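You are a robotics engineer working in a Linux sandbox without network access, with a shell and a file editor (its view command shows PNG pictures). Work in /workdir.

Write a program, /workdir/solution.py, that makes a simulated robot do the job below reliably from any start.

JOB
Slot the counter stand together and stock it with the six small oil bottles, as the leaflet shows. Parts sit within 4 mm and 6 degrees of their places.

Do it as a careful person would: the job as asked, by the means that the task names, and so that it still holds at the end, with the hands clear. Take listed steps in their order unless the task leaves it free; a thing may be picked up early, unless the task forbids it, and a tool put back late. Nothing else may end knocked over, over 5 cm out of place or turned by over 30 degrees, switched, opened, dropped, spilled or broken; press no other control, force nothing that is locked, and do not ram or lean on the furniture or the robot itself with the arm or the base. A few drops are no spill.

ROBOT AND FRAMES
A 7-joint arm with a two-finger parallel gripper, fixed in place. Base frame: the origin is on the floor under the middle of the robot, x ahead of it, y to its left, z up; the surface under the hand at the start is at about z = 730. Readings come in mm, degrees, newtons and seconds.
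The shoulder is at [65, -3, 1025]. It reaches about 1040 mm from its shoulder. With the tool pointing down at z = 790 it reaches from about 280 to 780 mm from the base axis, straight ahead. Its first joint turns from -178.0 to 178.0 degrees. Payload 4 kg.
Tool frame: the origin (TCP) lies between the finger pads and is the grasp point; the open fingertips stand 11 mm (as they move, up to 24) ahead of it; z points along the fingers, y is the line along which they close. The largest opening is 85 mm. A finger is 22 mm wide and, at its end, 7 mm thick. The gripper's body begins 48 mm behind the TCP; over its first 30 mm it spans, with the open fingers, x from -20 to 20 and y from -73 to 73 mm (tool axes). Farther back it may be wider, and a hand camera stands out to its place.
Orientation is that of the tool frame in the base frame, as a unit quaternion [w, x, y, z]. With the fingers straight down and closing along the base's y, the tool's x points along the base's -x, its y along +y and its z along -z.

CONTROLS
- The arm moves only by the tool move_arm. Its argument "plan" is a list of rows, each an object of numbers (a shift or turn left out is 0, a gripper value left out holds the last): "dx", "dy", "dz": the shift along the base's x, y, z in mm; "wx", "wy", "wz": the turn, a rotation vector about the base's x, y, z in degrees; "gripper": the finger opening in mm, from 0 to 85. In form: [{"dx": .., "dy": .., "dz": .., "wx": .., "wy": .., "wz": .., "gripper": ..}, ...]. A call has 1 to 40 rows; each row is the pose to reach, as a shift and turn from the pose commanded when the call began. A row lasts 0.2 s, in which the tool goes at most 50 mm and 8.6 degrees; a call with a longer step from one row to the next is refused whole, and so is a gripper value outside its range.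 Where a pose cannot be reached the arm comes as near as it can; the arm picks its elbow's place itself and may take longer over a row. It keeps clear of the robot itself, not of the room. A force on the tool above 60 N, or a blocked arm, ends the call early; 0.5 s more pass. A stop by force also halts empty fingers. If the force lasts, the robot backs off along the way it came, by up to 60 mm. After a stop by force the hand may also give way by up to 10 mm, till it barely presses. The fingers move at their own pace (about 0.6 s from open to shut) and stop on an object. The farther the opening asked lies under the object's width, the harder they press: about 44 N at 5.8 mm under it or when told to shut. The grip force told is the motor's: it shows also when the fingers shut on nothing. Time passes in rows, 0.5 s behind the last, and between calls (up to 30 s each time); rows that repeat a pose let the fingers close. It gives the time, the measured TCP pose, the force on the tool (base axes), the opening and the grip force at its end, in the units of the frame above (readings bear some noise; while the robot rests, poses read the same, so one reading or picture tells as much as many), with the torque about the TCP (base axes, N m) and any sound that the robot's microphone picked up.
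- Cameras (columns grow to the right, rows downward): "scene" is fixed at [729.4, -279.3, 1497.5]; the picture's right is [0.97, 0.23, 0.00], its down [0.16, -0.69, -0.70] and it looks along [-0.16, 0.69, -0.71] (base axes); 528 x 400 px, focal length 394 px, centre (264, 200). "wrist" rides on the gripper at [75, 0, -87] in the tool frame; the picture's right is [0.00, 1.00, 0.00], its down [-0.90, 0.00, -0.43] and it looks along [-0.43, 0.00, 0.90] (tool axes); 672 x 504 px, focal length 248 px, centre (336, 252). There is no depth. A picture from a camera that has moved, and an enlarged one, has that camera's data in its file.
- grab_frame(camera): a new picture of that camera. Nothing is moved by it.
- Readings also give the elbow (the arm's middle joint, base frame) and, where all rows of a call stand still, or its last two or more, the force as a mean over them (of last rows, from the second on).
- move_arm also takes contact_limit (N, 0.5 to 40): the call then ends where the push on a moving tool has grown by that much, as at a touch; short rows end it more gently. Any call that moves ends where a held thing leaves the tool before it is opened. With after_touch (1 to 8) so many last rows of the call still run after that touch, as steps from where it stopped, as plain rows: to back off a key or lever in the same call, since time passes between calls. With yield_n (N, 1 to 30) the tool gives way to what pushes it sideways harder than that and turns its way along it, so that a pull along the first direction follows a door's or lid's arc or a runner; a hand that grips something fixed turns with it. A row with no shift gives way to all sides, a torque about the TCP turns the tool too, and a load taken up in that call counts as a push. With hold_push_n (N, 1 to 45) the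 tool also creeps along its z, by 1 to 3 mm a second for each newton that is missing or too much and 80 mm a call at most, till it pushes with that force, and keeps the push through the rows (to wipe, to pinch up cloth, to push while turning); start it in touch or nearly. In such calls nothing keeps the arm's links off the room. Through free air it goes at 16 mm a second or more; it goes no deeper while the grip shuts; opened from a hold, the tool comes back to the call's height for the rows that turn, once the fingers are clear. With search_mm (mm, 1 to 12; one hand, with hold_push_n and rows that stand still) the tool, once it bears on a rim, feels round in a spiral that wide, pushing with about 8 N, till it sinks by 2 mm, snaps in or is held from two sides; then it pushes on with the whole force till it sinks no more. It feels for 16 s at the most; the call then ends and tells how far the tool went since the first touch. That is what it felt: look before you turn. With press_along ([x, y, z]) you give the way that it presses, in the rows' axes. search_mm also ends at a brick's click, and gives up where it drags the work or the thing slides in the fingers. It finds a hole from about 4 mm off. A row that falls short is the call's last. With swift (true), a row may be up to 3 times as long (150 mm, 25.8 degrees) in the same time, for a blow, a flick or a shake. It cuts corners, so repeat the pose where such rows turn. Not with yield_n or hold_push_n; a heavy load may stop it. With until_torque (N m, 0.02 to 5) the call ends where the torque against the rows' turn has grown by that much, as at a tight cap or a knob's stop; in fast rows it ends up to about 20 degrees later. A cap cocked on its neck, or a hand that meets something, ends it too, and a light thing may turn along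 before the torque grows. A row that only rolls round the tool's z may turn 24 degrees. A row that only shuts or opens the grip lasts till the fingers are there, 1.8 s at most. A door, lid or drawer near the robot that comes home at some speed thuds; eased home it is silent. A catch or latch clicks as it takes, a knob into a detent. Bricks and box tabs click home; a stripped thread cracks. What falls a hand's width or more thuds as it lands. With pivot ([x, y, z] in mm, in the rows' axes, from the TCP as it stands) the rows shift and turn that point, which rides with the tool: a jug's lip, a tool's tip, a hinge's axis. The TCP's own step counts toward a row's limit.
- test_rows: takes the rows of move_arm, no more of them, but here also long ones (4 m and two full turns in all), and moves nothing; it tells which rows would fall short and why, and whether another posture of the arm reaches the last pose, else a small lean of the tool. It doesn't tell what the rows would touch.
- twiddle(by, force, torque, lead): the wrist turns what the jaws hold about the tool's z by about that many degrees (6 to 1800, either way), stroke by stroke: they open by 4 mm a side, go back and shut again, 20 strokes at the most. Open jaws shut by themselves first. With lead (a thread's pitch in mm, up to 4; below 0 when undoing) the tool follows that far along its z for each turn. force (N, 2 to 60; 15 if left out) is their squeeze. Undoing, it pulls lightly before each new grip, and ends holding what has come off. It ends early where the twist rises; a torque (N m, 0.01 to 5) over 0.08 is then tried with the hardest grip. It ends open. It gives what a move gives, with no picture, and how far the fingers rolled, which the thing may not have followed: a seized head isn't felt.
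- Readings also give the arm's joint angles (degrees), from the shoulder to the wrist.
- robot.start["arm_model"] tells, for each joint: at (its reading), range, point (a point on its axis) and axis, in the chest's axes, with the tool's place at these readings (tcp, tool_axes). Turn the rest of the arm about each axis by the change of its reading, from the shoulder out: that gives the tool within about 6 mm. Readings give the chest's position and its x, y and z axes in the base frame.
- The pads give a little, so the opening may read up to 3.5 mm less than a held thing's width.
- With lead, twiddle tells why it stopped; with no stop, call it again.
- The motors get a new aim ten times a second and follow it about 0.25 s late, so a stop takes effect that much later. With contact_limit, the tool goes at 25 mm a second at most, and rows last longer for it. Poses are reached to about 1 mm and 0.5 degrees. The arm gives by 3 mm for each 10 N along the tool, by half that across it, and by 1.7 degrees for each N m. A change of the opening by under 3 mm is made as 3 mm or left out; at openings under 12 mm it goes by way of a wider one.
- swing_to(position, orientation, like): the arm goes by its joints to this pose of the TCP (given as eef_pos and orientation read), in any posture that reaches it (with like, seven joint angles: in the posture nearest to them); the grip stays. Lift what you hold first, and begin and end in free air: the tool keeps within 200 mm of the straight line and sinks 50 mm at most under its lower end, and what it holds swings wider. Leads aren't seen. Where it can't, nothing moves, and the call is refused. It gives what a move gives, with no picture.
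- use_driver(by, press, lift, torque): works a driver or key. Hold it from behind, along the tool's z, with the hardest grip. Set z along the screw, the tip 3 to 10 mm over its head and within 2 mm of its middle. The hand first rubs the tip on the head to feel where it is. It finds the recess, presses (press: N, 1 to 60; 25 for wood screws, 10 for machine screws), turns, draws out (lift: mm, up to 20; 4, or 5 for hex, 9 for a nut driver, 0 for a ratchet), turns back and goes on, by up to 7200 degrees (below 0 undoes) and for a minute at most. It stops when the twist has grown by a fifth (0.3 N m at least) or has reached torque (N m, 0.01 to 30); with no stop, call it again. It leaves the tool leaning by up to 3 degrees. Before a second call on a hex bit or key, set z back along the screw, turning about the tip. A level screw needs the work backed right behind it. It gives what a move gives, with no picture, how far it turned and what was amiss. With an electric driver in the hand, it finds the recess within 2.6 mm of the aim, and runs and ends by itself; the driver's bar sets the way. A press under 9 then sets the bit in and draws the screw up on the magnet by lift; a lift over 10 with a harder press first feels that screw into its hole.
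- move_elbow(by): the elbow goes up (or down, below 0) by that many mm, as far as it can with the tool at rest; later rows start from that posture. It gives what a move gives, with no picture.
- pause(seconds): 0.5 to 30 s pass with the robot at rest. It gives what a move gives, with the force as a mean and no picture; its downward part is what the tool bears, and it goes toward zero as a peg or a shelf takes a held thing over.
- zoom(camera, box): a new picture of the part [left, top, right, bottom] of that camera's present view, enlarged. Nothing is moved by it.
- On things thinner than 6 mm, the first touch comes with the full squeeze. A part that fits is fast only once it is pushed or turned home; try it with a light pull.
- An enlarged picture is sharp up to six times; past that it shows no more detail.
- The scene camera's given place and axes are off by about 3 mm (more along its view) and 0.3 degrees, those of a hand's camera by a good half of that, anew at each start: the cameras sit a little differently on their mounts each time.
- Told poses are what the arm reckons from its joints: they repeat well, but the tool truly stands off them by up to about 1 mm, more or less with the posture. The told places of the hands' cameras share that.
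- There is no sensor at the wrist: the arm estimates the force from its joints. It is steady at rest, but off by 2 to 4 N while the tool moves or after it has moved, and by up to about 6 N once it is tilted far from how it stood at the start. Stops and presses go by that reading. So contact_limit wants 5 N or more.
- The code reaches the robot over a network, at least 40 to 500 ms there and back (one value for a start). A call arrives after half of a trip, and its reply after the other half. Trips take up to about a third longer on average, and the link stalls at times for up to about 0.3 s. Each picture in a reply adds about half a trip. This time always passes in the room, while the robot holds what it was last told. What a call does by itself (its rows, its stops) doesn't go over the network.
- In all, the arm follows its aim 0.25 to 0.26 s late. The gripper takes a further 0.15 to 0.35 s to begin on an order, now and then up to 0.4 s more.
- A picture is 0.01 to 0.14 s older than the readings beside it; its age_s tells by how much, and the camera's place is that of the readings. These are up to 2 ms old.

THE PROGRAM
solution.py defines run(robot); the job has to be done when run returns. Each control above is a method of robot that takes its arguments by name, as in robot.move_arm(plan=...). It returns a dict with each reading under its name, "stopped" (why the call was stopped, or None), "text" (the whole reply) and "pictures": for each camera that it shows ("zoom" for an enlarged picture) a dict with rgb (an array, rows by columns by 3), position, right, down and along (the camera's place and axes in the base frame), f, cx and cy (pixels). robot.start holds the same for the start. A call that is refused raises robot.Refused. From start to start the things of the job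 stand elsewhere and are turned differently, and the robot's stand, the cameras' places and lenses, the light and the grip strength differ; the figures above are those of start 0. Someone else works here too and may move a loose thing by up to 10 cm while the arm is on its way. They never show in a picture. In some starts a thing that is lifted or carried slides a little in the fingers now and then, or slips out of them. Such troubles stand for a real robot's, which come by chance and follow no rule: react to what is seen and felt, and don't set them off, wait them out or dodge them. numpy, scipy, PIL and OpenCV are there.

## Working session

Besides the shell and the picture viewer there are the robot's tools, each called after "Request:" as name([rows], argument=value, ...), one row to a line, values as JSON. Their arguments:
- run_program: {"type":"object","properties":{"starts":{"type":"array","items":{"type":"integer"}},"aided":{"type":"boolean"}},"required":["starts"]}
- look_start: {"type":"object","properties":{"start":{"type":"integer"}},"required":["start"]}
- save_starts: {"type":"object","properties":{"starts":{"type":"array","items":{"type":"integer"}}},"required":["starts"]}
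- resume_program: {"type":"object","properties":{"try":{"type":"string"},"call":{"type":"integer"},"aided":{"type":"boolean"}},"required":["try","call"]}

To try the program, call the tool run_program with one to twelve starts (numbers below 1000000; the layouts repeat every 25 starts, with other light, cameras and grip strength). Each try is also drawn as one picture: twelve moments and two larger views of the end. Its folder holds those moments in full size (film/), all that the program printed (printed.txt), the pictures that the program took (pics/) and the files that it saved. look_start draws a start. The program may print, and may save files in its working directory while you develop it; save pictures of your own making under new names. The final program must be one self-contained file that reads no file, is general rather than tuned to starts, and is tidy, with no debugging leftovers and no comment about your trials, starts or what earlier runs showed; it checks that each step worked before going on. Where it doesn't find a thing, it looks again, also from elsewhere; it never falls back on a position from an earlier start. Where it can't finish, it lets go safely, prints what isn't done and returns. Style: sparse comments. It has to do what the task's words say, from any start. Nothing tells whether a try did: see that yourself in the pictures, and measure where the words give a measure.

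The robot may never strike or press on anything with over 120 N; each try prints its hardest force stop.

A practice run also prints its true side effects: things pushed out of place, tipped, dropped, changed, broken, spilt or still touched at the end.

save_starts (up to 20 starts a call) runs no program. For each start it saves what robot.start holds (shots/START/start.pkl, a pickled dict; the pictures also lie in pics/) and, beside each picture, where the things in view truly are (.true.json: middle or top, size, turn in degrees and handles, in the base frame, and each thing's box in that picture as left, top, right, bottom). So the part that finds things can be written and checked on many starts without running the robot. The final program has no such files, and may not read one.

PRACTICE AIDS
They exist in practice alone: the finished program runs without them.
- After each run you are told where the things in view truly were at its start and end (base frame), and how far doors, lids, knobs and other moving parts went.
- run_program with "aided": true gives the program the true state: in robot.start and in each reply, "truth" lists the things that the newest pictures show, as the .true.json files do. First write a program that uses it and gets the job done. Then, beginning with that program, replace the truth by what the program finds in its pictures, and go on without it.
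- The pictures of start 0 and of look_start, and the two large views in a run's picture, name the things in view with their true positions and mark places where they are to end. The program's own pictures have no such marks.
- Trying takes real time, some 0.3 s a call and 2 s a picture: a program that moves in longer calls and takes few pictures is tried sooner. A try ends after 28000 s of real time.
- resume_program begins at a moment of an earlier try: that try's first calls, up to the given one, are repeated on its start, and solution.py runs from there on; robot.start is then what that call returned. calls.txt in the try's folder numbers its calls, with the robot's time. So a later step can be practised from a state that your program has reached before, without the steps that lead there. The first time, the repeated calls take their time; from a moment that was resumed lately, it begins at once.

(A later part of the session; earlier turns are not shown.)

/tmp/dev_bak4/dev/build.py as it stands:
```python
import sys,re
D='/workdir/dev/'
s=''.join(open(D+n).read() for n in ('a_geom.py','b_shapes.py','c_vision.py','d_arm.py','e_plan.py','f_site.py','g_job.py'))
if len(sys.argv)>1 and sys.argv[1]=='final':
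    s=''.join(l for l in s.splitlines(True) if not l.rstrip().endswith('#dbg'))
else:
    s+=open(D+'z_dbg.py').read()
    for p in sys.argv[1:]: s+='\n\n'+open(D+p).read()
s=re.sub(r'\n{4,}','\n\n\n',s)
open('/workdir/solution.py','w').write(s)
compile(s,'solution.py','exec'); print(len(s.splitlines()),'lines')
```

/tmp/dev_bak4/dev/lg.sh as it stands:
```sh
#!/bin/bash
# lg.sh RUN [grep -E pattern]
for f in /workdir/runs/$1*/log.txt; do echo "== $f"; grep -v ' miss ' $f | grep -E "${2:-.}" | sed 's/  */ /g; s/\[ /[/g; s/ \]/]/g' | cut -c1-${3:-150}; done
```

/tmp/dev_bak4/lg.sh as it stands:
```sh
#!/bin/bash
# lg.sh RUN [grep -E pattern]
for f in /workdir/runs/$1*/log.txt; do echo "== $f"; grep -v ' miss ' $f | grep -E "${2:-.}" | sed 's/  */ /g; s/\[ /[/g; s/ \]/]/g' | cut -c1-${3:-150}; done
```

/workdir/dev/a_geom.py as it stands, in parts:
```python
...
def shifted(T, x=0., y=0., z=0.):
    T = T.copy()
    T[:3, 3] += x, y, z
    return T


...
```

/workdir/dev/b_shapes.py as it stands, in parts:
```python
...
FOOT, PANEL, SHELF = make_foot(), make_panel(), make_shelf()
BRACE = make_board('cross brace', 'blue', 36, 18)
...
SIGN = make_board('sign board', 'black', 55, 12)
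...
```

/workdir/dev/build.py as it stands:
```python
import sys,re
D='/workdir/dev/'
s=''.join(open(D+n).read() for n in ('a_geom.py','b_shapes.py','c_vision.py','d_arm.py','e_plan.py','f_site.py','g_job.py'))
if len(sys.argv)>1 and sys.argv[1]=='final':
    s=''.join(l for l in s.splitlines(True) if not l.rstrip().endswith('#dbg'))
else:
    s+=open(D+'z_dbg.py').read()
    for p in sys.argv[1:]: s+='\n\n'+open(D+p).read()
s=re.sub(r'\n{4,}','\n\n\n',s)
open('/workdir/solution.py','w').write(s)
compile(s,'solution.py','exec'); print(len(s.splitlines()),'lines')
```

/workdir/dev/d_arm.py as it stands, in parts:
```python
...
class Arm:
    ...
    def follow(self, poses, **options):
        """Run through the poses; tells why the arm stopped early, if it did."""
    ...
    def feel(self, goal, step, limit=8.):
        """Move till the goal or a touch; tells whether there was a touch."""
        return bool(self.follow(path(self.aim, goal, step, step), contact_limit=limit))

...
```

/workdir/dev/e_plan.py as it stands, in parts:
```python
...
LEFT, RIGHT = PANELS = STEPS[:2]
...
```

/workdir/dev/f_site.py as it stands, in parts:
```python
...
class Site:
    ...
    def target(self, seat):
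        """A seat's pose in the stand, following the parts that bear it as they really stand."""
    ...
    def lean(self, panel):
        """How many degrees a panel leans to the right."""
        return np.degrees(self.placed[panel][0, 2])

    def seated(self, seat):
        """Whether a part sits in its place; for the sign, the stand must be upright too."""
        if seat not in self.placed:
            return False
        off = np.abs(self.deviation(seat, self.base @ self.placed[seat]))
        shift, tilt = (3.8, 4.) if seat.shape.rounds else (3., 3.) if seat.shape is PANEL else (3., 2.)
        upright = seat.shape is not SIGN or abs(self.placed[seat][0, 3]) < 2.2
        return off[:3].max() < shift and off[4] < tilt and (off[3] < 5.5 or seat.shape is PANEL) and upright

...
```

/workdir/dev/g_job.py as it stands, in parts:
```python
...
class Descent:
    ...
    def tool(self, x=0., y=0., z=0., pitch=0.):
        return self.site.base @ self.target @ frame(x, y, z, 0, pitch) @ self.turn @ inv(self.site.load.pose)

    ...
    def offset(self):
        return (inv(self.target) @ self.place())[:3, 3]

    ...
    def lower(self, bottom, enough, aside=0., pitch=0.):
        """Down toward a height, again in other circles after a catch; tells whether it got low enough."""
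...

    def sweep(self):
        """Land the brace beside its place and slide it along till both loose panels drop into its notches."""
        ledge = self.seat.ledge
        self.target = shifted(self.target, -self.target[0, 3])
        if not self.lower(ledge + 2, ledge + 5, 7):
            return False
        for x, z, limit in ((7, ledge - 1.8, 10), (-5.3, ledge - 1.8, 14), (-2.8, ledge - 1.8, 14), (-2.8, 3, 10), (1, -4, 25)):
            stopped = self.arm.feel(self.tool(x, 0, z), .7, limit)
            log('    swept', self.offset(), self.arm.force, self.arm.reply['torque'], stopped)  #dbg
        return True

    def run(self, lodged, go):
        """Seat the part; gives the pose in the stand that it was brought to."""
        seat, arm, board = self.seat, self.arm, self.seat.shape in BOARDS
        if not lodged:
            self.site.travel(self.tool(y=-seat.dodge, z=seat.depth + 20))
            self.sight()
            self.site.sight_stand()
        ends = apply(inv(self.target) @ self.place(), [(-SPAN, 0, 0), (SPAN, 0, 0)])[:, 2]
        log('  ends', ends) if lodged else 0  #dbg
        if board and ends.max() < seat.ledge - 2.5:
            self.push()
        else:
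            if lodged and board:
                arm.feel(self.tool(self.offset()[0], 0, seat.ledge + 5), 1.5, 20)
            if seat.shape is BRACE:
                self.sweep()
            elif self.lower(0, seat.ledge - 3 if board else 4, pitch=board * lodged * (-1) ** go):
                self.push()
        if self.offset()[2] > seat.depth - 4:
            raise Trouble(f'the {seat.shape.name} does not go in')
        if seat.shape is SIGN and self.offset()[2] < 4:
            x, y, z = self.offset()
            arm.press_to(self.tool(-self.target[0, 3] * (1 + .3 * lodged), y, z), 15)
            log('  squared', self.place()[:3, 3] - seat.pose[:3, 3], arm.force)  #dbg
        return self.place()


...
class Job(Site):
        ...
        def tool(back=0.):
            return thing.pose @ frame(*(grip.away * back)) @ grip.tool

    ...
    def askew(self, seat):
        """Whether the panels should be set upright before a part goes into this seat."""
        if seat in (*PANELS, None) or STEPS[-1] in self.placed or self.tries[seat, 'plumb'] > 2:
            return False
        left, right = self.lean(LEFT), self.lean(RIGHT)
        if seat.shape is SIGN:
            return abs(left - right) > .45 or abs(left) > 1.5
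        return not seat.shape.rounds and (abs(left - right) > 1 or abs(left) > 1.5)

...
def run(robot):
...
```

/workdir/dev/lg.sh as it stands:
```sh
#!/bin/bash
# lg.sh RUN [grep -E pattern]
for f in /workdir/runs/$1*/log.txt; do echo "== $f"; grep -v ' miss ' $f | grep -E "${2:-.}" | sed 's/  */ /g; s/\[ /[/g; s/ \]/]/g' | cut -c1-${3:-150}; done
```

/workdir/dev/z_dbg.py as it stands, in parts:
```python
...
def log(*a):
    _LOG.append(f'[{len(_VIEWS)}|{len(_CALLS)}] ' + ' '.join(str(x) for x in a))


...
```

```bash
cd /workdir && dev/lg.sh 029 'sits cross' 120; grep -E '^\[4[3-7]\|' runs/029_start25/log.txt | grep -v miss | sed 's/  */ /g' | cut -c1-160; cat dev/c_vision.py
```

```text
== /workdir/runs/029_start25/log.txt
[39|162] sits cross brace [-1.65 0.29 1.91 1.2 -0.23 -0.04] 0.96 err [1.7 0.6 -0.9] tilt 0
[41|179] sits cross brace [-0.81 -0.07 2.76 1.53 -0.21 -0.05] 0.96 err [2. 0.4 -1.8] tilt 1
[43|192] sits cross brace [-0.22 -0.04 3.13 2.2 -0.22 -0.06] 0.98 err [2.5 0.8 -2.2] tilt 1
[47|212] sits cross brace [-0.18 0.08 2.22 1.54 0.11 -0.03] 0.98 err [1.5 0.7 -1.2] tilt 1
== /workdir/runs/029_start26/log.txt
[33|139] sits cross brace [-2.3 0.37 5.2 0.87 0.07 -0.07] 0.97 err [0.4 0.9 -0.2] tilt 0
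[35|154] sits cross brace [-0.89 0.3 2.96 1.71 0.44 -0.07] 0.97 err [0.2 1. -1.] tilt 1
[37|166] sits cross brace [-0.17 0.28 2.05 1.86 0.06 -0.03] 1.0 err [0.9 1.8 -1.1] tilt 1
== /workdir/runs/029_start28/log.txt
[37|151] sits cross brace [-1.27 0.14 2.41 1.59 0.33 -0.04] 1.0 err [1. 2.1 -0.5] tilt 1
[39|168] sits cross brace [-0.53 0.25 1.73 1.62 0.34 -0.1] 0.98 err [1.2 2.8 0.2] tilt 1
[41|182] sits cross brace [0.17 0.17 1.23 1.61 0.09 -0.06] 1.0 err [1.1 1.7 -0.3] tilt 1
== /workdir/runs/029_start30/log.txt
[39|161] sits cross brace [-2.03 0.29 5.06 0.65 0.36 -0.07] 0.97 err [-0.2 0.8 -0.1] tilt 0
[41|178] sits cross brace [-0.61 0.19 2.28 0.88 0.51 -0.06] 0.98 err [-0.4 1.2 -0.3] tilt 1
[43|192] sits cross brace [0.2 0.21 1.79 1.7 0.14 0.05] 0.98 err [-0.3 0.7 -0.8] tilt 1
== /workdir/runs/029_start31/log.txt
[37|151] sits cross brace [0.11 0.69 17.67 1.65 0.04 -0.01] 0.98 err [0.8 0.7 0.3] tilt 1
[39|168] sits cross brace [1.82 0.82 17.5 1.81 -0.09 -0.02] 1.0 err [0.6 0.9 0.5] tilt 1
[41|182] sits cross brace [4.25 0.68 18.21 1.8 0.08 -0.01] 1.0 err [1. 0.7 0.8] tilt 1
[43|197] sits cross brace [1.69 0.9 17.82 1.86 0.04 0.01] 0.99 err [0.7 0.6 0.2] tilt 1
[45|211] sits cross brace [3.69 0.79 17.84 1.77 -0.01 -0.01] 0.99 err [0.7 -0. 0.2] tilt 1
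[47|228] sits cross brace [2.02 0.76 17.53 1.93 -0.04 0.01] 0.99 err [0.5 0.9 0.4] tilt 1
[49|242] sits cross brace [3.43 0.72 17.66 1.88 -0.1 0.03] 0.99 err [1.1 0.4 0.3] tilt 1
[53|269] sits cross brace [-1.34 -0.05 1.68 1.1 0.26 -0.07] 0.99 err [1.1 1.1 -0.7] tilt 0
[55|286] sits cross brace [-0.83 0.05 1.38 0.92 0.17 -0.04] 1.0 err [0.1 1. -0.4] tilt 0
[57|300] sits cross brace [-0.01 0.14 1.81 1.36 0.02 -0.01] 1.0 err [1.2 1.3 -0.8] tilt 1
== /workdir/runs/029_start33/log.txt
[37|151] sits cross brace [1.52 0.63 17.92 1.67 -0.01 0.04] 0.98 err [1.9 0.7 0.1] tilt 1
[39|167] sits cross brace [5.07 0.76 17.72 1.93 0.06 0.04] 0.99 err [1.6 1.4 0.2] tilt 1
[41|179] sits cross brace [6.09 0.86 17.59 2.04 0.09 0.07] 0.99 err [1.5 0.6 0.4] tilt 1
[45|206] sits cross brace [-0.49 0.79 17.56 1.85 -0.11 -0.06] 0.98 err [1.1 0.9 0.4] tilt 1
[47|223] sits cross brace [1.71 0.59 18.29 1.95 -0.11 -0.07] 0.89 err [3.8 0.6 -0.3] tilt 1
[49|237] sits cross brace [4.11 0.76 17.83 1.97 -0.2 -0.08] 1.0 err [1.4 0.7 0.2] tilt 1
[53|265] sits cross brace [-0.93 0.59 17.85 1.8 -0.13 -0.08] 0.99 err [1.1 1. 0.1] tilt 1
[55|282] sits cross brace [1.23 0.65 17.79 1.85 -0.07 -0.1] 0.89 err [3.2 0.7 0.2] tilt 1
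[57|294] sits cross brace [3.24 0.68 17.72 1.87 -0.09 -0.1] 0.99 err [1.1 0.9 0.3] tilt 1
[61|321] sits cross brace [0.21 0.12 1.22 0.75 0.19 -0.05] 0.98 err [0.9 1.2 -0.2] tilt 0
[43|192] foot [-0.17 -0.11 0. 0. 0. 0.05] 0.99
[43|192] sits side panel [-0.33 0.01 0.46 -0.03 0.12 -0.2 ] 0.82 err [ 0.6 -2.1 0. ] tilt 0
[43|192] sits side panel [-0.28 0.07 0.5 -0.16 0.01 0.07] 0.84 err [ 0.1 -1.8 -0. ] tilt 0
[43|192] sits cross brace [-0.22 -0.04 3.13 2.2 -0.22 -0.06] 0.98 err [ 2.5 0.8 -2.2] tilt 1
[43|192] lean [-0.0, -0.2] si(-93,842)t0 si(96,842)t0 cr(2,786)t1
[43|192] plan 1.3
[43|192] stage lodged cross brace 2
[43|194] fingers 30 30.4 
[43|195] swing [37.2, 23.4, -1.6, 68.8, 0.7, 87.8, -0.4] [38. 23. 0. 69. -0. 88. 0.] [-0.09 -0.12 0.62 0.04 -0.11 0.13] 
[43|195] pick cross brace [-4. 0. 37.22] lean 16 firm [ 30. 54. 0. 69. -19. 59. 108.]
[43|196] fingers 22 22.4 
[44|200] sight [-0.8 -1.26 -0. -0. -0. 0.09] 1.0 err [-1.7 0.5 -2.1] tilt 1
[46|205] sight [ 0.16 -0.23 0. -0. -0. 0.04] 0.99 err [-1.8 0.7 -2.1] tilt 1
[46|206] fingers 0 6.1 
[46|206] width 6.1 [-0.6 0.2 0.1] 40.0
[46|206] ends [2.76 3.49]
[46|207] pushed [ 0.51 1.43 2.91 1.08 -0.11 -0.18] [-1. -0.1 0.5] [0.08, -0.07, 0.05]
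[46|208] fingers 22 22.1 
[47|212] foot [ 0.06 0.43 0. 0. 0. -0.01] 1.0
[47|212] sits side panel [-0.24 0.08 0.23 -0.02 0.29 -0.34] 0.83 err [ 0.3 -1.3 0.3] tilt 0
[47|212] sits side panel [-0.14 -0.06 0.12 -0.13 0.08 0.22] 0.85 err [-0.6 -1.6 0.4] tilt 0
[47|212] sits cross brace [-0.18 0.08 2.22 1.54 0.11 -0.03] 0.98 err [ 1.5 0.7 -1.2] tilt 1
[47|212] lean [-0.0, -0.1] si(-94,842)t0 si(96,842)t0 cr(1,786)t1

# ---------------------------------------------------------------- pictures

def tints(rgb):
    """Log ratios of red to green and green to blue, and log brightness."""
    v = np.log(rgb + 8.)
    return np.stack([v[..., 0] - v[..., 1], v[..., 1] - v[..., 2], v.mean(-1)], -1)


def table_tint(rgb):
    t = tints(np.asarray(rgb, np.float32)[::4, ::4]).reshape(-1, 3)
    wood = (t[:, 0] > -.05) & (t[:, 0] < .3) & (t[:, 1] > .13) & (t[:, 1] < .6) & (t[:, 2] > 4.3)
    return np.median(t[wood] if wood.sum() > 200 else t, axis=0)


def likeness(rgb, colour, wood):
    """How well pixels match a colour (0 to 1), judged against the table's wood."""
    def ramp(v, zero, one):
        return np.clip((v - zero) / (one - zero), 0, 1)
    rg, gb, light = np.moveaxis(tints(rgb) - wood.astype(np.float32), -1, 0)
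    name = COLOURS[colour]
    if name == 'red':
        return ramp(rg, .18, .32) * ramp(gb, .12, .0)
    if name == 'blue':
        return ramp(gb, -.24, -.34) * ramp(rg, -.04, -.12)
    if name == 'green':
        return ramp(rg, -.1, -.2) * ramp(gb, -.2, -.08)
    if name == 'yellow':
        return ramp(gb, .1, .28) * ramp(rg, -.08, 0) * ramp(rg, .35, .25)
    if name == 'white':
        return ramp(gb, -.08, -.14) * ramp(light, -.6, -.3) * ramp(rg, .03, -.03) * ramp(rg, -.24, -.16)
    if name == 'black':
        return ramp(light, -.35, -.6) * ramp(rg, .05, -.01) * ramp(rg, -.24, -.16) * ramp(gb, .02, -.08)
    return ramp(light, -.1, -.3) * ramp(gb, .06, -.01) * ramp(rg, -.09, -.03) * ramp(rg, .3, .2)


class View:
    """One picture with the pose of its camera (x right, y down, z along)."""

    def __init__(self, picture, wood):
        u, _, vt = np.linalg.svd(np.array([picture[k] for k in ('right', 'down', 'along')], float).T)
        self.told = np.eye(4)
        self.told[:3, :3], self.told[:3, 3] = u @ vt, picture['position']
        self.pose = self.told
        self.f, self.centre = picture['f'], np.array([picture['cx'], picture['cy']]) - .5
        self.rgb = np.asarray(picture['rgb'], np.float32)
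        self.wood = wood
        self.hand = []

    def project(self, points, pose=None):
        pose = self.pose if pose is None else pose
        q = (np.asarray(points, float) - pose[:3, 3]) @ pose[:3, :3]
        return q[..., :2] / np.maximum(q[..., 2:], 1.) * self.f + self.centre

    def shows(self, pixels, margin=0):
        h, w = self.rgb.shape[:2]
        return np.all((pixels >= margin) & (pixels <= (w - 1 - margin, h - 1 - margin)), axis=-1)

    def free_sight(self, things, colour):
        """How far each pixel sees past known things; not at all where one of this colour shows."""
        patches = []
        for thing in things:
            for box in thing.shape.boxes:
                points = apply(thing.pose, corners(box))
                near = norm(points - self.pose[:3, 3], axis=1).min() * (thing.shape.colour != colour)
                patches.append((near, self.project(points).clip(-9999, 9999).round().astype(np.int32)))
        depth = np.full(self.rgb.shape[:2], 9999, np.float32)
        for near, outline in sorted(patches, key=lambda patch: -patch[0]):
            cv2.fillConvexPoly(depth, cv2.convexHull(outline), float(near))
        return cv2.erode(depth, np.ones((3, 3), np.uint8))


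def hidden(points, eye, pose, boxes, grow):
    """Which points the boxes of a body at `pose` hide from the eye."""
    T = inv(pose)
    p = apply(T, points)[:, None]
    d = apply(T, eye) - p
    d[np.abs(d) < 1e-9] = 1e-9
    a, b = (boxes[:, 0::2] - grow - p) / d, (boxes[:, 1::2] + grow - p) / d
    enter, leave = np.minimum(a, b).max(2), np.maximum(a, b).min(2)
    return ((enter < leave) & (leave > 0) & (enter < 1)).any(1)


def limbs(shape, eye):
    """The edges along which the round stretches of a shape meet the eye."""
    out = []
    for radius, low, high in shape.rounds:
        if norm(eye[:2]) > 1.3 * radius:
            for way in (1, -1):
                a = np.arctan2(eye[1], eye[0]) + way * np.arccos(radius / norm(eye[:2]))
                n = np.array([np.cos(a), np.sin(a), 0.])
                ahead = .3 * way * np.array([n[1], -n[0], 0.])
                out += edge(n * radius + (0, 0, low), n * radius + (0, 0, high), n + ahead, n - ahead, 2.)
    return out


class Edges:
    """The edges of a shape that a view should show, with the peaks of contrast found across each."""

    def __init__(self, view, shape, pose, reach, others=()):
        self.view = view
        eye = apply(inv(pose), view.pose[:3, 3])
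        points, tangents, n1, n2, colours = shape.points, shape.tangents, shape.n1, shape.n2, shape.colours
        extra = limbs(shape, eye)
        if extra:
            points, tangents, n1, n2 = (np.vstack([a, b]) for a, b in zip((points, tangents, n1, n2), zip(*extra)))
            colours = np.full(len(points), shape.colour)
        distance = norm(eye - points, axis=1)
        f1, f2 = ((n * (eye - points)).sum(1) / distance for n in (n1, n2))
        world = apply(pose, points)
        pixels = view.project(world)
        keep = (np.maximum(f1, f2) > .03) & view.shows(pixels, 4)
        keep[keep] = ~hidden(points[keep], eye, np.eye(4), shape.boxes, -1.3)
        for thing in [*view.hand, *others]:
            keep[keep] = ~hidden(world[keep], view.pose[:3, 3], thing.pose, thing.shape.boxes, .3)
        self.points, self.pixels, self.scale = points[keep], pixels[keep], view.f / distance[keep]
        self.count = len(self.points)
        if not self.count:
            return
        along = view.project(apply(pose, self.points + tangents[keep] * .1)) - self.pixels
        along /= norm(along, axis=1)[:, None] + 1e-9
        self.normals = along[:, ::-1] * (1, -1)
        front = np.where((f1 > f2)[:, None], n2, n1) + .01 * (n1 + n2)
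        outward = view.project(apply(pose, self.points + front[keep] * .1)) - self.pixels
        self.normals *= np.where((outward * self.normals).sum(1) < 0, -1, 1)[:, None]
        self.outline = np.minimum(f1, f2)[keep] < 0
        half = int(min(200, reach * self.scale.max() + 8))
        lines = self.pixels[:, None] + np.arange(-half, half + 1)[:, None] * self.normals[:, None]
        rgb = 0
        for t in (-2, -1, 0, 1, 2):
            at = (lines + t * along[:, None]).astype(np.float32)
            rgb += cv2.remap(view.rgb, at[..., 0], at[..., 1], cv2.INTER_LINEAR, borderMode=cv2.BORDER_REPLICATE) / 5
        slope = norm(ndimage.gaussian_filter1d(rgb, 1.1, axis=1, order=1), axis=2) * view.shows(lines)
        own = np.zeros_like(slope)
        for colour in np.unique(colours[keep]):
            rows = colours[keep] == colour
            own[rows] = likeness(rgb[rows], colour, view.wood)
        within, beyond = np.maximum(np.roll(own, 2, axis=1), np.roll(own, 4, axis=1)), np.roll(own, -3, axis=1)
        within = np.where(self.outline[:, None], within * (1 - .4 * beyond), np.maximum(within, beyond))
        before, after = np.roll(slope, 1, axis=1), np.roll(slope, -1, axis=1)
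        merit = slope ** 2 / (slope ** 2 + (1 + .025 * rgb.mean(2)) ** 2) * (.25 + .75 * within)
        merit *= (slope > before) & (slope >= after)
        merit[:, [0, 1, 2, 3, -3, -2, -1]] = 0
        place = np.arange(-half, half + 1) + .5 * (before - after) / np.minimum(before - 2 * slope + after, -1e-6)
        best = np.argsort(-merit, axis=1)[:, :8]
        self.peaks, self.merit = (np.take_along_axis(a, best, 1) for a in (place.clip(-half, half), merit))

    def offsets(self, pose, camera=None):
        """How far each sample moves across its edge, in pixels."""
        return ((self.view.project(apply(pose, self.points), camera) - self.pixels) * self.normals).sum(1)

    def match(self, pose, gate):
        """The likeliest contrast peak within `gate` mm of each sample: its offset and merit."""
        away = self.peaks - self.offsets(pose)[:, None]
        fitting = self.merit * np.clip(1 - (away / np.maximum(gate * self.scale, 1.8)[:, None]) ** 2, 0, 1)
        best = np.arange(self.count), fitting.argmax(1)
        return self.peaks[best], self.merit[best] * (fitting[best] > 0)


def settle(J, peaks, merit, widths, x, prior):
    """Draw each row of x toward where samples that move by J @ x lie on contrast peaks; gives them best first."""
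    rows = np.arange(len(J))
    for width in widths:
        away = peaks - (x @ J.T)[..., None]
        fitting = merit / (1 + (away / width[:, None]) ** 2) ** 2
        k = fitting.argmax(2)
        weight = np.take_along_axis(fitting, k[..., None], 2)[..., 0]
        score = weight.mean(1) - .01 * ((x + prior) ** 2).sum(1)
        weight = weight / width ** 2
        normal = np.einsum('mr,ri,rj->mij', weight, J, J, optimize=True) + 3 * np.eye(len(prior))
        x = np.linalg.solve(normal, ((weight * peaks[rows, k]) @ J - 3 * prior)[..., None])[..., 0]
        order = np.argsort(-score)[:max(20, len(x) * 2 // 3)]
        x, score = x[order], score[order]
    return x, score


def fit(views, shape, pose, spread, others=(), pivot=None, rivals=3):
    """Shift and turn a shape by up to `spread`, in its own axes or a pivot's, till its edges lie on those seen.

    Gives the pose and the share of the outline that the pictures bear out.
    """
    spread = np.array(spread, float)
    free = np.flatnonzero(spread)
    centre = frame(*shape.middle) if pivot is None else pivot
    travel = spread * np.r_[1, 1, 1, np.radians(np.abs(shape.radii @ centre[:3, :3] ** 2))]

    def moved(x):
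        v = np.zeros(6)
        v[free] = x * spread[free]
        return pose @ centre @ twist(v) @ inv(centre)

    def measure(x, reach):
        sets = [e for e in (Edges(view, shape, moved(x), reach, others) for view in views) if e.count]
        if sum(e.count for e in sets) < 20:
            return None
        steps = [moved(x + .01 * d) for d in np.eye(len(free))]
        J = np.vstack([np.stack([e.offsets(T) for T in steps], 1) / .01 for e in sets])
        return J, *(np.concatenate([getattr(e, name) for e in sets]) for name in ('peaks', 'merit', 'scale', 'outline'))

    def refine(x):
        for widths in ((1., .7, .5), (.4, .3, .3, .3)):
            found = measure(x, 2.5)
            if not found:
                return -1., x, 0.
            J, peaks, merit, scale, outline = found
            (step,), (score,) = settle(J, peaks, merit, [np.hypot(.7, w * scale) for w in widths], 0 * x[None], x)
            x = x + step
        close = np.abs(peaks - (J @ step)[:, None]) < np.hypot(.9, .45 * scale)[:, None]
        return score, x, float((close & (merit > .35)).any(1)[outline].sum() / max(outline.sum(), 20))

    zero = np.zeros(len(free))
    found = measure(zero, norm(travel))
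    if not found:
        return pose, 0.
    J, peaks, merit, scale, _ = (a[::1 + len(a) // 300] for a in found)
    starts = np.vstack([zero, np.random.default_rng(0).uniform(-1, 1, (80 * rivals, len(free)))])
    widths = [np.hypot(1., w * scale) for w in np.geomspace(max(1., travel.max() / 4), .5, 8)]
    distinct = []
    for x in settle(J, peaks, merit, widths, starts, zero)[0]:
        if len(distinct) < rivals and all(np.abs((x - other) * travel[free]).max() > 1 for other in distinct):
            distinct.append(x)
    _, x, support = max(map(refine, distinct), key=lambda result: result[0])
    return moved(x), support


class Search:
    """Finds a shape by its colour in a set of views, given the things that are known."""

    def __init__(self, views, shape, others):
        self.views, self.shape, self.others = views, shape, others
        self.like = [np.pad(cv2.GaussianBlur(likeness(v.rgb, shape.colour, v.wood), (0, 0), .8), 1) for v in views]
        self.free = [np.pad(v.free_sight([*v.hand, *others], shape.colour), 1) for v in views]

    def seen(self, points):
        """For each point, the sum of its likeness over the views that show it, and their number."""
        total, looks = np.zeros(points.shape[:-1]), np.zeros(points.shape[:-1])
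        for view, like, free in zip(self.views, self.like, self.free):
            k = (view.project(points) + 1.5).astype(int)
            k = k[..., 1].clip(0, like.shape[0] - 1), k[..., 0].clip(0, like.shape[1] - 1)
            shown = norm(points - view.pose[:3, 3], axis=-1) < free[k]
            total += like[k] * shown
            looks += shown
        return total, looks

    def score(self, inside, outside):
        (on, on_looks), (off, off_looks) = self.seen(inside), self.seen(outside)
        return (on / (on_looks + .15)).mean(-1) - (off.sum(-1) + .3) / (off_looks.sum(-1) + 1)

    def guesses(self, z, around, radius, count):
        """Poses, best first, at which the colours suit the shape if it stands at height z."""
        shape = self.shape
        inside, outside = shape.inside + (0, 0, z), shape.outside + (0, 0, z)
        anchor = inside[0] * (1, 1, 0)
        steps = np.arange(-radius, radius + 1, 6. if shape is FOOT else 3.)
        spots = np.array(np.meshgrid(around[0] + steps, around[1] + steps, [0.])).reshape(3, -1).T
        total, looks = self.seen(spots + (0, 0, inside[0, 2]))
        spots = spots[total > .45 * np.maximum(looks, 1)]
        turn = 1 if shape.rounds else 360 if shape is PANEL else 180
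        scored = []
        for yaw in np.arange(0, turn, 3.):
            R = frame(yaw=yaw)
            total, looks = self.seen(spots[:, None] + apply(R, inside[[len(inside) // 2, -1]] - anchor))
            at = spots[total.sum(1) >= .3 * looks.sum(1)]
            score = self.score(*(at[:, None] + apply(R, points - anchor) for points in (inside, outside)))
            scored.append(np.c_[score, at - apply(R, anchor), np.full(len(at), yaw)])
        scored = np.vstack(scored)
        scored = scored[scored[:, 0] > .15]
        out = []
        while len(scored) and len(out) < count:
            _, x, y, _, yaw = scored[scored[:, 0].argmax()]
            out.append(frame(x, y, z, yaw))
            apart = np.abs((scored[:, 4] - yaw + turn / 2) % turn - turn / 2)
            scored = scored[(norm(scored[:, 1:3] - (x, y), axis=1) > 18) | (apart > 12)]
        return out

    def weigh(self, guess, spread):
        """The part as fitted near a guess, with a merit of up to 2 for its colours and edges."""
        shape = self.shape
        pose, support = fit(self.views, shape, guess, spread, self.others, rivals=2)
        on, off = (shape.on, shape.off) if spread[2] or guess[2, 2] < .99 else (shape.inside, shape.outside)
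        return support + self.score(apply(pose, on), apply(pose, off)), Thing(shape, pose)


class Hull:
    """The share of views in which each cell of a space over the table has the colour of a shape."""

    def __init__(self, search, around, radius, step):
        self.shape, self.step = search.shape, step
        self.low = np.array([around[0] - radius, around[1] - radius, TABLE + 2 - step])
        cells = np.indices([int(length / step) for length in (2 * radius, 2 * radius, 260)])
        total, looks = search.seen(self.low + step * np.moveaxis(cells, 0, -1))
        self.share = total / (looks + .3)
        self.share[..., 0] = -1

    def score(self, turn, middle):
        """How well the shape fills the hull, for rotation matrices and places of its middle."""
        def at(points):
            p = (points - self.shape.middle) @ turn.swapaxes(-1, -2) + middle[..., None, :]
            return ndimage.map_coordinates(self.share, np.moveaxis(p - self.low, -1, 0) / self.step,
                                           order=1, mode='nearest')
        return at(self.shape.on).mean(-1) - at(self.shape.off).clip(0).mean(-1)

    def climb(self, spot, n=500):
        """The best of many random poses around a spot, each improved by random steps."""
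        rng = np.random.default_rng(0)
        rolls = np.where(rng.random(n) < .6, rng.choice((-90, 90), n), rng.uniform(-180, 180, n))
        turn = Rotation.from_euler('ZYX', np.c_[rng.uniform(-180, 180, n), rng.normal(0, 12, n), rolls], degrees=True)
        middle = spot + turn.apply(self.shape.middle - self.shape.on.mean(0)) + rng.normal(0, (10, 10, 5), (n, 3))
        turn = turn.as_matrix()
        score = self.score(turn, middle)
        for k, size in enumerate(np.geomspace(14, 1.5, 90)):
            steps = rng.normal(0, size, (n, 6)) * (rng.random((n, 6)) < .5)
            new_turn = turn @ Rotation.from_rotvec(steps[:, 3:] / self.shape.radii).as_matrix()
            new_middle = middle + np.einsum('nij,nj->ni', turn, steps[:, :3])
            new_score = self.score(new_turn, new_middle)
            better = new_score > score
            turn[better], middle[better], score[better] = new_turn[better], new_middle[better], new_score[better]
            if k % 15 == 14:
                best = np.repeat(np.argsort(-score), 2)[:n]
                turn, middle, score = turn[best], middle[best], score[best]
        pose = frame(*middle[0])
        pose[:3, :3] = turn[0]
        return score[0], Thing(self.shape, pose @ frame(*-self.shape.middle))

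    def guesses(self, count):
        """Places, best first, where the shape may lie in any pose."""
        blobs, n = ndimage.label(self.share > .55, np.ones((3, 3, 3)))
        sizes = np.bincount(blobs.ravel())[1:] * self.step ** 3
        labels = [k + 1 for k in np.argsort(-sizes)[:10] if sizes[k] > 1500]
        spots = [self.low + self.step * np.array(c) for c in ndimage.center_of_mass(blobs > 0, blobs, labels)]
        out = []
        for score, thing in sorted(map(self.climb, spots), key=lambda result: -result[0]):
            log('    hull', self.shape.name, round(score, 2), thing.middle(), off(self, self.shape, thing.pose))  #dbg
            if score > .25 and not any(map(thing.overlaps, out)):
                out.append(thing)
        return out[:count]
```

```bash
cd /workdir && cp -r dev /tmp/dev_bak5 && python - <<'E'
import re
p='dev/g_job.py'; s=open(p).read()
old=s[s.index("    def sweep(self):"):s.index("    def run(self, lodged, go):")]
new='''    def sweep(self):
        """Dab the brace along from one side till both loose panels are in its notches, then press it home."""
        arm, ledge = self.arm, self.seat.ledge
        self.target = shifted(self.target, -self.target[0, 3])
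        if not self.lower(ledge + 2, ledge + 5, 7):
            return
        for xs in np.linspace(5.5, -4.5, 9).reshape(3, 3):
            stopped = arm.follow([self.tool(x, 0, ledge + z) for x in xs for z in (3, 3, 3, 0, -3, -3)], contact_limit=14)
            log('    dabbed', self.offset(), arm.force, stopped)  #dbg
        for x, z, limit in ((-2.8, ledge - 3, 14), (-2.8, 3, 10), (1, -4, 25)):
            stopped = arm.feel(self.tool(x, 0, z), .7, limit)
            log('    swept', self.offset(), arm.force, stopped)  #dbg

'''
s=s.replace(old,new)
s=s.replace("""        left, right = self.lean(LEFT), self.lean(RIGHT)
        if seat.shape is SIGN:""","""        left, right = self.lean(LEFT), self.lean(RIGHT)
        if seat.shape is BRACE and (seat not in self.placed or self.placed[seat][2, 3] > seat.pose[2, 3] + seat.ledge - 3):
            return False
        if seat.shape is SIGN:""")
open(p,'w').write(s)
p='dev/f_site.py'; s=open(p).read()
s=s.replace("(3., 3.) if seat.shape is PANEL else (3., 2.)","(3., 3.) if seat.shape is PANEL else (3.4, 2.)")
open(p,'w').write(s)
E
python dev/build.py
```

```text
1889 lines
```

Request:
run_program(starts=[31,33,27,29,32,34], aided=true)

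```text
start 31: the program ran to its end; ended at 1181 s after 569 calls; force stops 0; side effects: none; picture: runs/030_start31/film.png
truly, at the start (base frame, mm): stand foot middle [502.0, 337.0, 740.0], turned -50.0 degrees; side panel middle [352.0, 458.0, 845.0], turned -40.0 degrees; side panel middle [621.0, 145.0, 845.0], turned -44.0 degrees; cross brace middle [320.0, 486.0, 760.0], turned 50.0 degrees; yellow price rail middle [288.0, 513.0, 756.0], turned 50.0 degrees; green price rail middle [682.0, 86.0, 756.0], turned 46.0 degrees; sign board middle [652.0, 115.0, 769.0], turned 46.0 degrees; bottle shelf middle [283.0, 289.0, 736.0], turned -40.0 degrees; small palm oil bottle middle [179.0, 640.0, 788.0], turned 96.0 degrees; small palm oil bottle middle [142.0, 406.0, 788.0], turned -166.0 degrees; small palm oil bottle middle [169.0, 476.0, 788.0], turned -80.0 degrees; bottle shelf middle [459.0, 111.0, 736.0], turned -42.0 degrees; small coconut oil bottle middle [821.0, 229.0, 788.0], turned 119.0 degrees; small coconut oil bottle middle [741.0, 346.0, 788.0], turned 96.0 degrees; small coconut oil bottle middle [775.0, 59.0, 788.0], turned 158.0 degrees; board holder middle [320.0, 486.0, 742.0], turned -40.0 degrees
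truly, at the end (base frame, mm): stand foot middle [497.0, 342.0, 740.0], turned -49.0 degrees; side panel middle [435.0, 413.0, 842.0], turned -49.0 degrees; side panel middle [560.0, 270.0, 841.0], turned -49.0 degrees; cross brace middle [527.0, 367.0, 786.0], turned -49.0 degrees; yellow price rail middle [439.0, 290.0, 796.0], turned -49.0 degrees; green price rail middle [498.0, 341.0, 838.0], turned -49.0 degrees; sign board middle [557.0, 393.0, 947.0], turned -49.0 degrees; bottle shelf middle [468.0, 316.0, 770.0], turned 131.0 degrees; small palm oil bottle middle [506.0, 273.0, 828.0], turned 32.0 degrees; small palm oil bottle middle [469.0, 316.0, 828.0], turned 130.0 degrees; small palm oil bottle middle [431.0, 359.0, 828.0], turned -114.0 degrees; bottle shelf middle [527.0, 367.0, 812.0], turned -49.0 degrees; small coconut oil bottle middle [526.0, 367.0, 870.0], turned 145.0 degrees; small coconut oil bottle middle [489.0, 410.0, 870.0], turned 107.0 degrees; small coconut oil bottle middle [564.0, 324.0, 870.0], turned -161.0 degrees; board holder middle [652.0, 115.0, 742.0], turned -44.0 degrees
[] 14 done
views 115 time 1180.2 cpu 99

start 33: the program ran to its end; ended at 1245 s after 560 calls; force stops 0; side effects: none; picture: runs/030_start33/film.png
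truly, at the start (base frame, mm): stand foot middle [581.0, 236.0, 740.0], turned -42.0 degrees; side panel middle [368.0, 350.0, 845.0], turned -40.0 degrees; side panel middle [653.0, 72.0, 845.0], turned -48.0 degrees; cross brace middle [336.0, 377.0, 760.0], turned 50.0 degrees; yellow price rail middle [304.0, 404.0, 756.0], turned 50.0 degrees; green price rail middle [709.0, 10.0, 756.0], turned 42.0 degrees; sign board middle [681.0, 41.0, 769.0], turned 42.0 degrees; bottle shelf middle [331.0, 161.0, 736.0], turned -37.0 degrees; small palm oil bottle middle [156.0, 388.0, 788.0], turned 10.0 degrees; small palm oil bottle middle [487.0, 430.0, 788.0], turned 109.0 degrees; small palm oil bottle middle [207.0, 499.0, 788.0], turned 101.0 degrees; bottle shelf middle [520.0, -23.0, 736.0], turned -46.0 degrees; small coconut oil bottle middle [718.0, -82.0, 788.0], turned -137.0 degrees; small coconut oil bottle middle [859.0, 84.0, 788.0], turned -33.0 degrees; small coconut oil bottle middle [828.0, 182.0, 788.0], turned -121.0 degrees; board holder middle [681.0, 41.0, 742.0], turned -48.0 degrees
truly, at the end (base frame, mm): stand foot middle [579.0, 236.0, 740.0], turned -42.0 degrees; side panel middle [508.0, 299.0, 842.0], turned -42.0 degrees; side panel middle [650.0, 173.0, 841.0], turned -42.0 degrees; cross brace middle [604.0, 265.0, 786.0], turned -42.0 degrees; yellow price rail middle [527.0, 178.0, 796.0], turned -42.0 degrees; green price rail middle [579.0, 236.0, 838.0], turned -42.0 degrees; sign board middle [631.0, 294.0, 947.0], turned -42.0 degrees; bottle shelf middle [553.0, 207.0, 770.0], turned -42.0 degrees; small palm oil bottle middle [552.0, 207.0, 828.0], turned -91.0 degrees; small palm oil bottle middle [511.0, 245.0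, 828.0], turned 98.0 degrees; small palm oil bottle middle [594.0, 170.0, 828.0], turned 14.0 degrees; bottle shelf middle [605.0, 265.0, 812.0], turned -42.0 degrees; small coconut oil bottle middle [647.0, 227.0, 870.0], turned -118.0 degrees; small coconut oil bottle middle [604.0, 264.0, 870.0], turned -29.0 degrees; small coconut oil bottle middle [563.0, 303.0, 870.0], turned -88.0 degrees; board holder middle [680.0, 42.0, 742.0], turned -48.0 degrees
[] 14 done
views 115 time 1244.2 cpu 100

start 27: the program ran to its end; ended at 1234 s after 596 calls; force stops 0; side effects: none; picture: runs/030_start27/film.png
truly, at the start (base frame, mm): stand foot middle [499.0, 319.0, 740.0], turned -55.0 degrees; side panel middle [376.0, 518.0, 845.0], turned -39.0 degrees; side panel middle [637.0, 141.0, 845.0], turned -47.0 degrees; cross brace middle [343.0, 545.0, 760.0], turned 51.0 degrees; yellow price rail middle [311.0, 571.0, 756.0], turned 51.0 degrees; green price rail middle [694.0, 79.0, 756.0], turned 43.0 degrees; sign board middle [666.0, 110.0, 769.0], turned 43.0 degrees; bottle shelf middle [288.0, 273.0, 736.0], turned -48.0 degrees; small palm oil bottle middle [214.0, 586.0, 788.0], turned -122.0 degrees; small palm oil bottle middle [171.0, 491.0, 788.0], turned 156.0 degrees; small palm oil bottle middle [242.0, 429.0, 788.0], turned -142.0 degrees; bottle shelf middle [458.0, 118.0, 736.0], turned -39.0 degrees; small coconut oil bottle middle [664.0, -16.0, 788.0], turned -39.0 degrees; small coconut oil bottle middle [573.0, -33.0, 788.0], turned -1.0 degrees; small coconut oil bottle middle [864.0, 186.0, 788.0], turned -93.0 degrees; board holder middle [666.0, 110.0, 742.0], turned -47.0 degrees
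truly, at the end (base frame, mm): stand foot middle [493.0, 326.0, 740.0], turned -54.0 degrees; side panel middle [438.0, 402.0, 842.0], turned -54.0 degrees; side panel middle [548.0, 248.0, 842.0], turned -54.0 degrees; cross brace middle [525.0, 348.0, 786.0], turned 126.0 degrees; yellow price rail middle [430.0, 280.0, 797.0], turned 126.0 degrees; green price rail middle [493.0, 325.0, 838.0], turned 126.0 degrees; sign board middle [556.0, 371.0, 947.0], turned 126.0 degrees; bottle shelf middle [525.0, 348.0, 812.0], turned 126.0 degrees; small palm oil bottle middle [495.0, 257.0, 828.0], turned -176.0 degrees; small palm oil bottle middle [462.0, 303.0, 828.0], turned 87.0 degrees; small palm oil bottle middle [428.0, 349.0, 828.0], turned -151.0 degrees; bottle shelf middle [461.0, 303.0, 770.0], turned 126.0 degrees; small coconut oil bottle middle [559.0, 301.0, 870.0], turned -34.0 degrees; small coconut oil bottle middle [525.0, 348.0, 870.0], turned 65.0 degrees; small coconut oil bottle middle [491.0, 393.0, 870.0], turned -72.0 degrees; board holder middle [666.0, 110.0, 742.0], turned -47.0 degrees
[] 14 done
views 117 time 1233.2 cpu 96

start 29: the program ran to its end; ended at 1680 s after 887 calls; force stops 0; side effects: none; picture: runs/030_start29/film.png
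truly, at the start (base frame, mm): stand foot middle [599.0, 266.0, 740.0], turned -137.0 degrees; side panel middle [462.0, 429.0, 845.0], turned -27.0 degrees; side panel middle [731.0, 159.0, 845.0], turned -52.0 degrees; cross brace middle [425.0, 449.0, 760.0], turned 63.0 degrees; yellow price rail middle [388.0, 468.0, 756.0], turned 63.0 degrees; green price rail middle [783.0, 93.0, 756.0], turned 38.0 degrees; sign board middle [757.0, 126.0, 769.0], turned 38.0 degrees; bottle shelf middle [340.0, 274.0, 736.0], turned -46.0 degrees; small palm oil bottle middle [212.0, 414.0, 788.0], turned -150.0 degrees; small palm oil bottle middle [130.0, 422.0, 788.0], turned -30.0 degrees; small palm oil bottle middle [337.0, 614.0, 788.0], turned 58.0 degrees; bottle shelf middle [529.0, 38.0, 736.0], turned -55.0 degrees; small coconut oil bottle middle [664.0, -75.0, 788.0], turned 4.0 degrees; small coconut oil bottle middle [955.0, 192.0, 788.0], turned 159.0 degrees; small coconut oil bottle middle [896.0, 58.0, 788.0], turned 172.0 degrees; pan rest middle [134.0, 516.0, 807.0], turned -135.0 degrees
truly, at the end (base frame, mm): stand foot middle [598.0, 265.0, 740.0], turned -137.0 degrees; side panel middle [529.0, 201.0, 842.0], turned -137.0 degrees; side panel middle [669.0, 330.0, 842.0], turned -137.0 degrees; cross brace middle [625.0, 236.0, 787.0], turned 43.0 degrees; yellow price rail middle [546.0, 322.0, 798.0], turned 43.0 degrees; green price rail middle [599.0, 265.0, 839.0], turned 43.0 degrees; sign board middle [652.0, 209.0, 947.0], turned 43.0 degrees; bottle shelf middle [572.0, 294.0, 770.0], turned 43.0 degrees; small palm oil bottle middle [572.0, 293.0, 828.0], turned 162.0 degrees; small palm oil bottle middle [529.0, 255.0,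 828.0], turned -108.0 degrees; small palm oil bottle middle [614.0, 332.0, 828.0], turned 15.0 degrees; bottle shelf middle [625.0, 236.0, 812.0], turned 43.0 degrees; small coconut oil bottle middle [625.0, 237.0, 870.0], turned 62.0 degrees; small coconut oil bottle middle [667.0, 275.0, 870.0], turned 172.0 degrees; small coconut oil bottle middle [584.0, 198.0, 870.0], turned 121.0 degrees; board holder middle [425.0, 449.0, 742.0], turned -27.0 degrees
["[120|632] TROUBLE a part slipped out of the fingers ('green bottle', array([896.27,  58.07", "[144|744] TROUBLE a part slipped out of the fingers ('yellow bottle', array([212.4 , 412.9"] 14 done
views 176 time 1680.3 cpu 127

start 32: the program ran to its end; ended at 1191 s after 612 calls; force stops 0; side effects: none; picture: runs/030_start32/film.png
truly, at the start (base frame, mm): stand foot middle [558.0, 303.0, 740.0], turned -44.0 degrees; side panel middle [414.0, 405.0, 845.0], turned -51.0 degrees; side panel middle [637.0, 101.0, 845.0], turned -61.0 degrees; cross brace middle [387.0, 438.0, 760.0], turned 39.0 degrees; yellow price rail middle [360.0, 470.0, 756.0], turned 39.0 degrees; green price rail middle [677.0, 28.0, 756.0], turned 29.0 degrees; sign board middle [657.0, 65.0, 769.0], turned 29.0 degrees; bottle shelf middle [312.0, 231.0, 736.0], turned -44.0 degrees; small palm oil bottle middle [262.0, 481.0, 788.0], turned 52.0 degrees; small palm oil bottle middle [195.0, 536.0, 788.0], turned -48.0 degrees; small palm oil bottle middle [449.0, 206.0, 788.0], turned -116.0 degrees; bottle shelf middle [560.0, -86.0, 736.0], turned -48.0 degrees; small coconut oil bottle middle [780.0, 171.0, 788.0], turned 132.0 degrees; small coconut oil bottle middle [678.0, -79.0, 788.0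], turned 131.0 degrees; small coconut oil bottle middle [829.0, 95.0, 788.0], turned -54.0 degrees; pan rest middle [63.0, 516.0, 807.0], turned -135.0 degrees
truly, at the end (base frame, mm): stand foot middle [555.0, 306.0, 740.0], turned -43.0 degrees; side panel middle [486.0, 371.0, 842.0], turned -43.0 degrees; side panel middle [624.0, 240.0, 841.0], turned -43.0 degrees; cross brace middle [582.0, 334.0, 786.0], turned -43.0 degrees; yellow price rail middle [501.0, 249.0, 796.0], turned 137.0 degrees; green price rail middle [555.0, 305.0, 839.0], turned -44.0 degrees; sign board middle [609.0, 362.0, 947.0], turned -43.0 degrees; bottle shelf middle [528.0, 277.0, 770.0], turned -44.0 degrees; small palm oil bottle middle [528.0, 278.0, 828.0], turned -7.0 degrees; small palm oil bottle middle [570.0, 238.0, 828.0], turned -137.0 degrees; small palm oil bottle middle [487.0, 316.0, 828.0], turned -115.0 degrees; bottle shelf middle [582.0, 334.0, 812.0], turned -43.0 degrees; small coconut oil bottle middle [541.0, 373.0, 870.0], turned 163.0 degrees; small coconut oil bottle middle [623.0, 295.0, 870.0], turned 132.0 degrees; small coconut oil bottle middle [582.0, 334.0, 870.0], turned -52.0 degrees; board holder middle [657.0, 65.0, 742.0], turned -61.0 degrees
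[] 14 done
views 122 time 1190.8 cpu 109

start 34: the program ran to its end; ended at 1425 s after 718 calls; force stops 0; side effects: none; picture: runs/030_start34/film.png
truly, at the start (base frame, mm): stand foot middle [464.0, 381.0, 740.0], turned -43.0 degrees; side panel middle [274.0, 487.0, 845.0], turned -53.0 degrees; side panel middle [577.0, 254.0, 845.0], turned -47.0 degrees; cross brace middle [248.0, 521.0, 760.0], turned 37.0 degrees; yellow price rail middle [223.0, 554.0, 756.0], turned 37.0 degrees; green price rail middle [635.0, 193.0, 756.0], turned 43.0 degrees; sign board middle [606.0, 224.0, 769.0], turned 43.0 degrees; bottle shelf middle [253.0, 301.0, 736.0], turned -44.0 degrees; small palm oil bottle middle [392.0, 552.0, 788.0], turned 50.0 degrees; small palm oil bottle middle [150.0, 631.0, 788.0], turned 36.0 degrees; small palm oil bottle middle [119.0, 429.0, 788.0], turned 164.0 degrees; bottle shelf middle [439.0, 98.0, 736.0], turned -44.0 degrees; small coconut oil bottle middle [771.0, 174.0, 788.0], turned 164.0 degrees; small coconut oil bottle middle [632.0, 66.0, 788.0], turned -40.0 degrees; small coconut oil bottle middle [574.0, 26.0, 788.0], turned -107.0 degrees; board holder middle [606.0, 224.0, 742.0], turned -47.0 degrees
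truly, at the end (base frame, mm): stand foot middle [445.0, 395.0, 740.0], turned -42.0 degrees; side panel middle [375.0, 457.0, 842.0], turned -41.0 degrees; side panel middle [517.0, 331.0, 842.0], turned -41.0 degrees; cross brace middle [471.0, 424.0, 786.0], turned -41.0 degrees; yellow price rail middle [393.0, 336.0, 797.0], turned -41.0 degrees; green price rail middle [446.0, 394.0, 839.0], turned -42.0 degrees; sign board middle [498.0, 452.0, 947.0], turned -42.0 degrees; bottle shelf middle [419.0, 365.0, 770.0], turned 139.0 degrees; small palm oil bottle middle [376.0, 402.0, 828.0], turned 84.0 degrees; small palm oil bottle middle [462.0, 328.0, 828.0], turned -20.0 degrees; small palm oil bottle middle [419.0, 365.0, 828.0], turned 107.0 degrees; bottle shelf middle [471.0, 424.0, 813.0], turned -41.0 degrees; small coconut oil bottle middle [472.0, 423.0, 871.0], turned 153.0 degrees; small coconut oil bottle middle [429.0, 461.0, 870.0], turned 9.0 degrees; small coconut oil bottle middle [514.0, 386.0, 871.0], turned -88.0 degrees; board holder middle [606.0, 224.0, 742.0], turned -47.0 degrees
[] 14 done
views 137 time 1425.0 cpu 104
```

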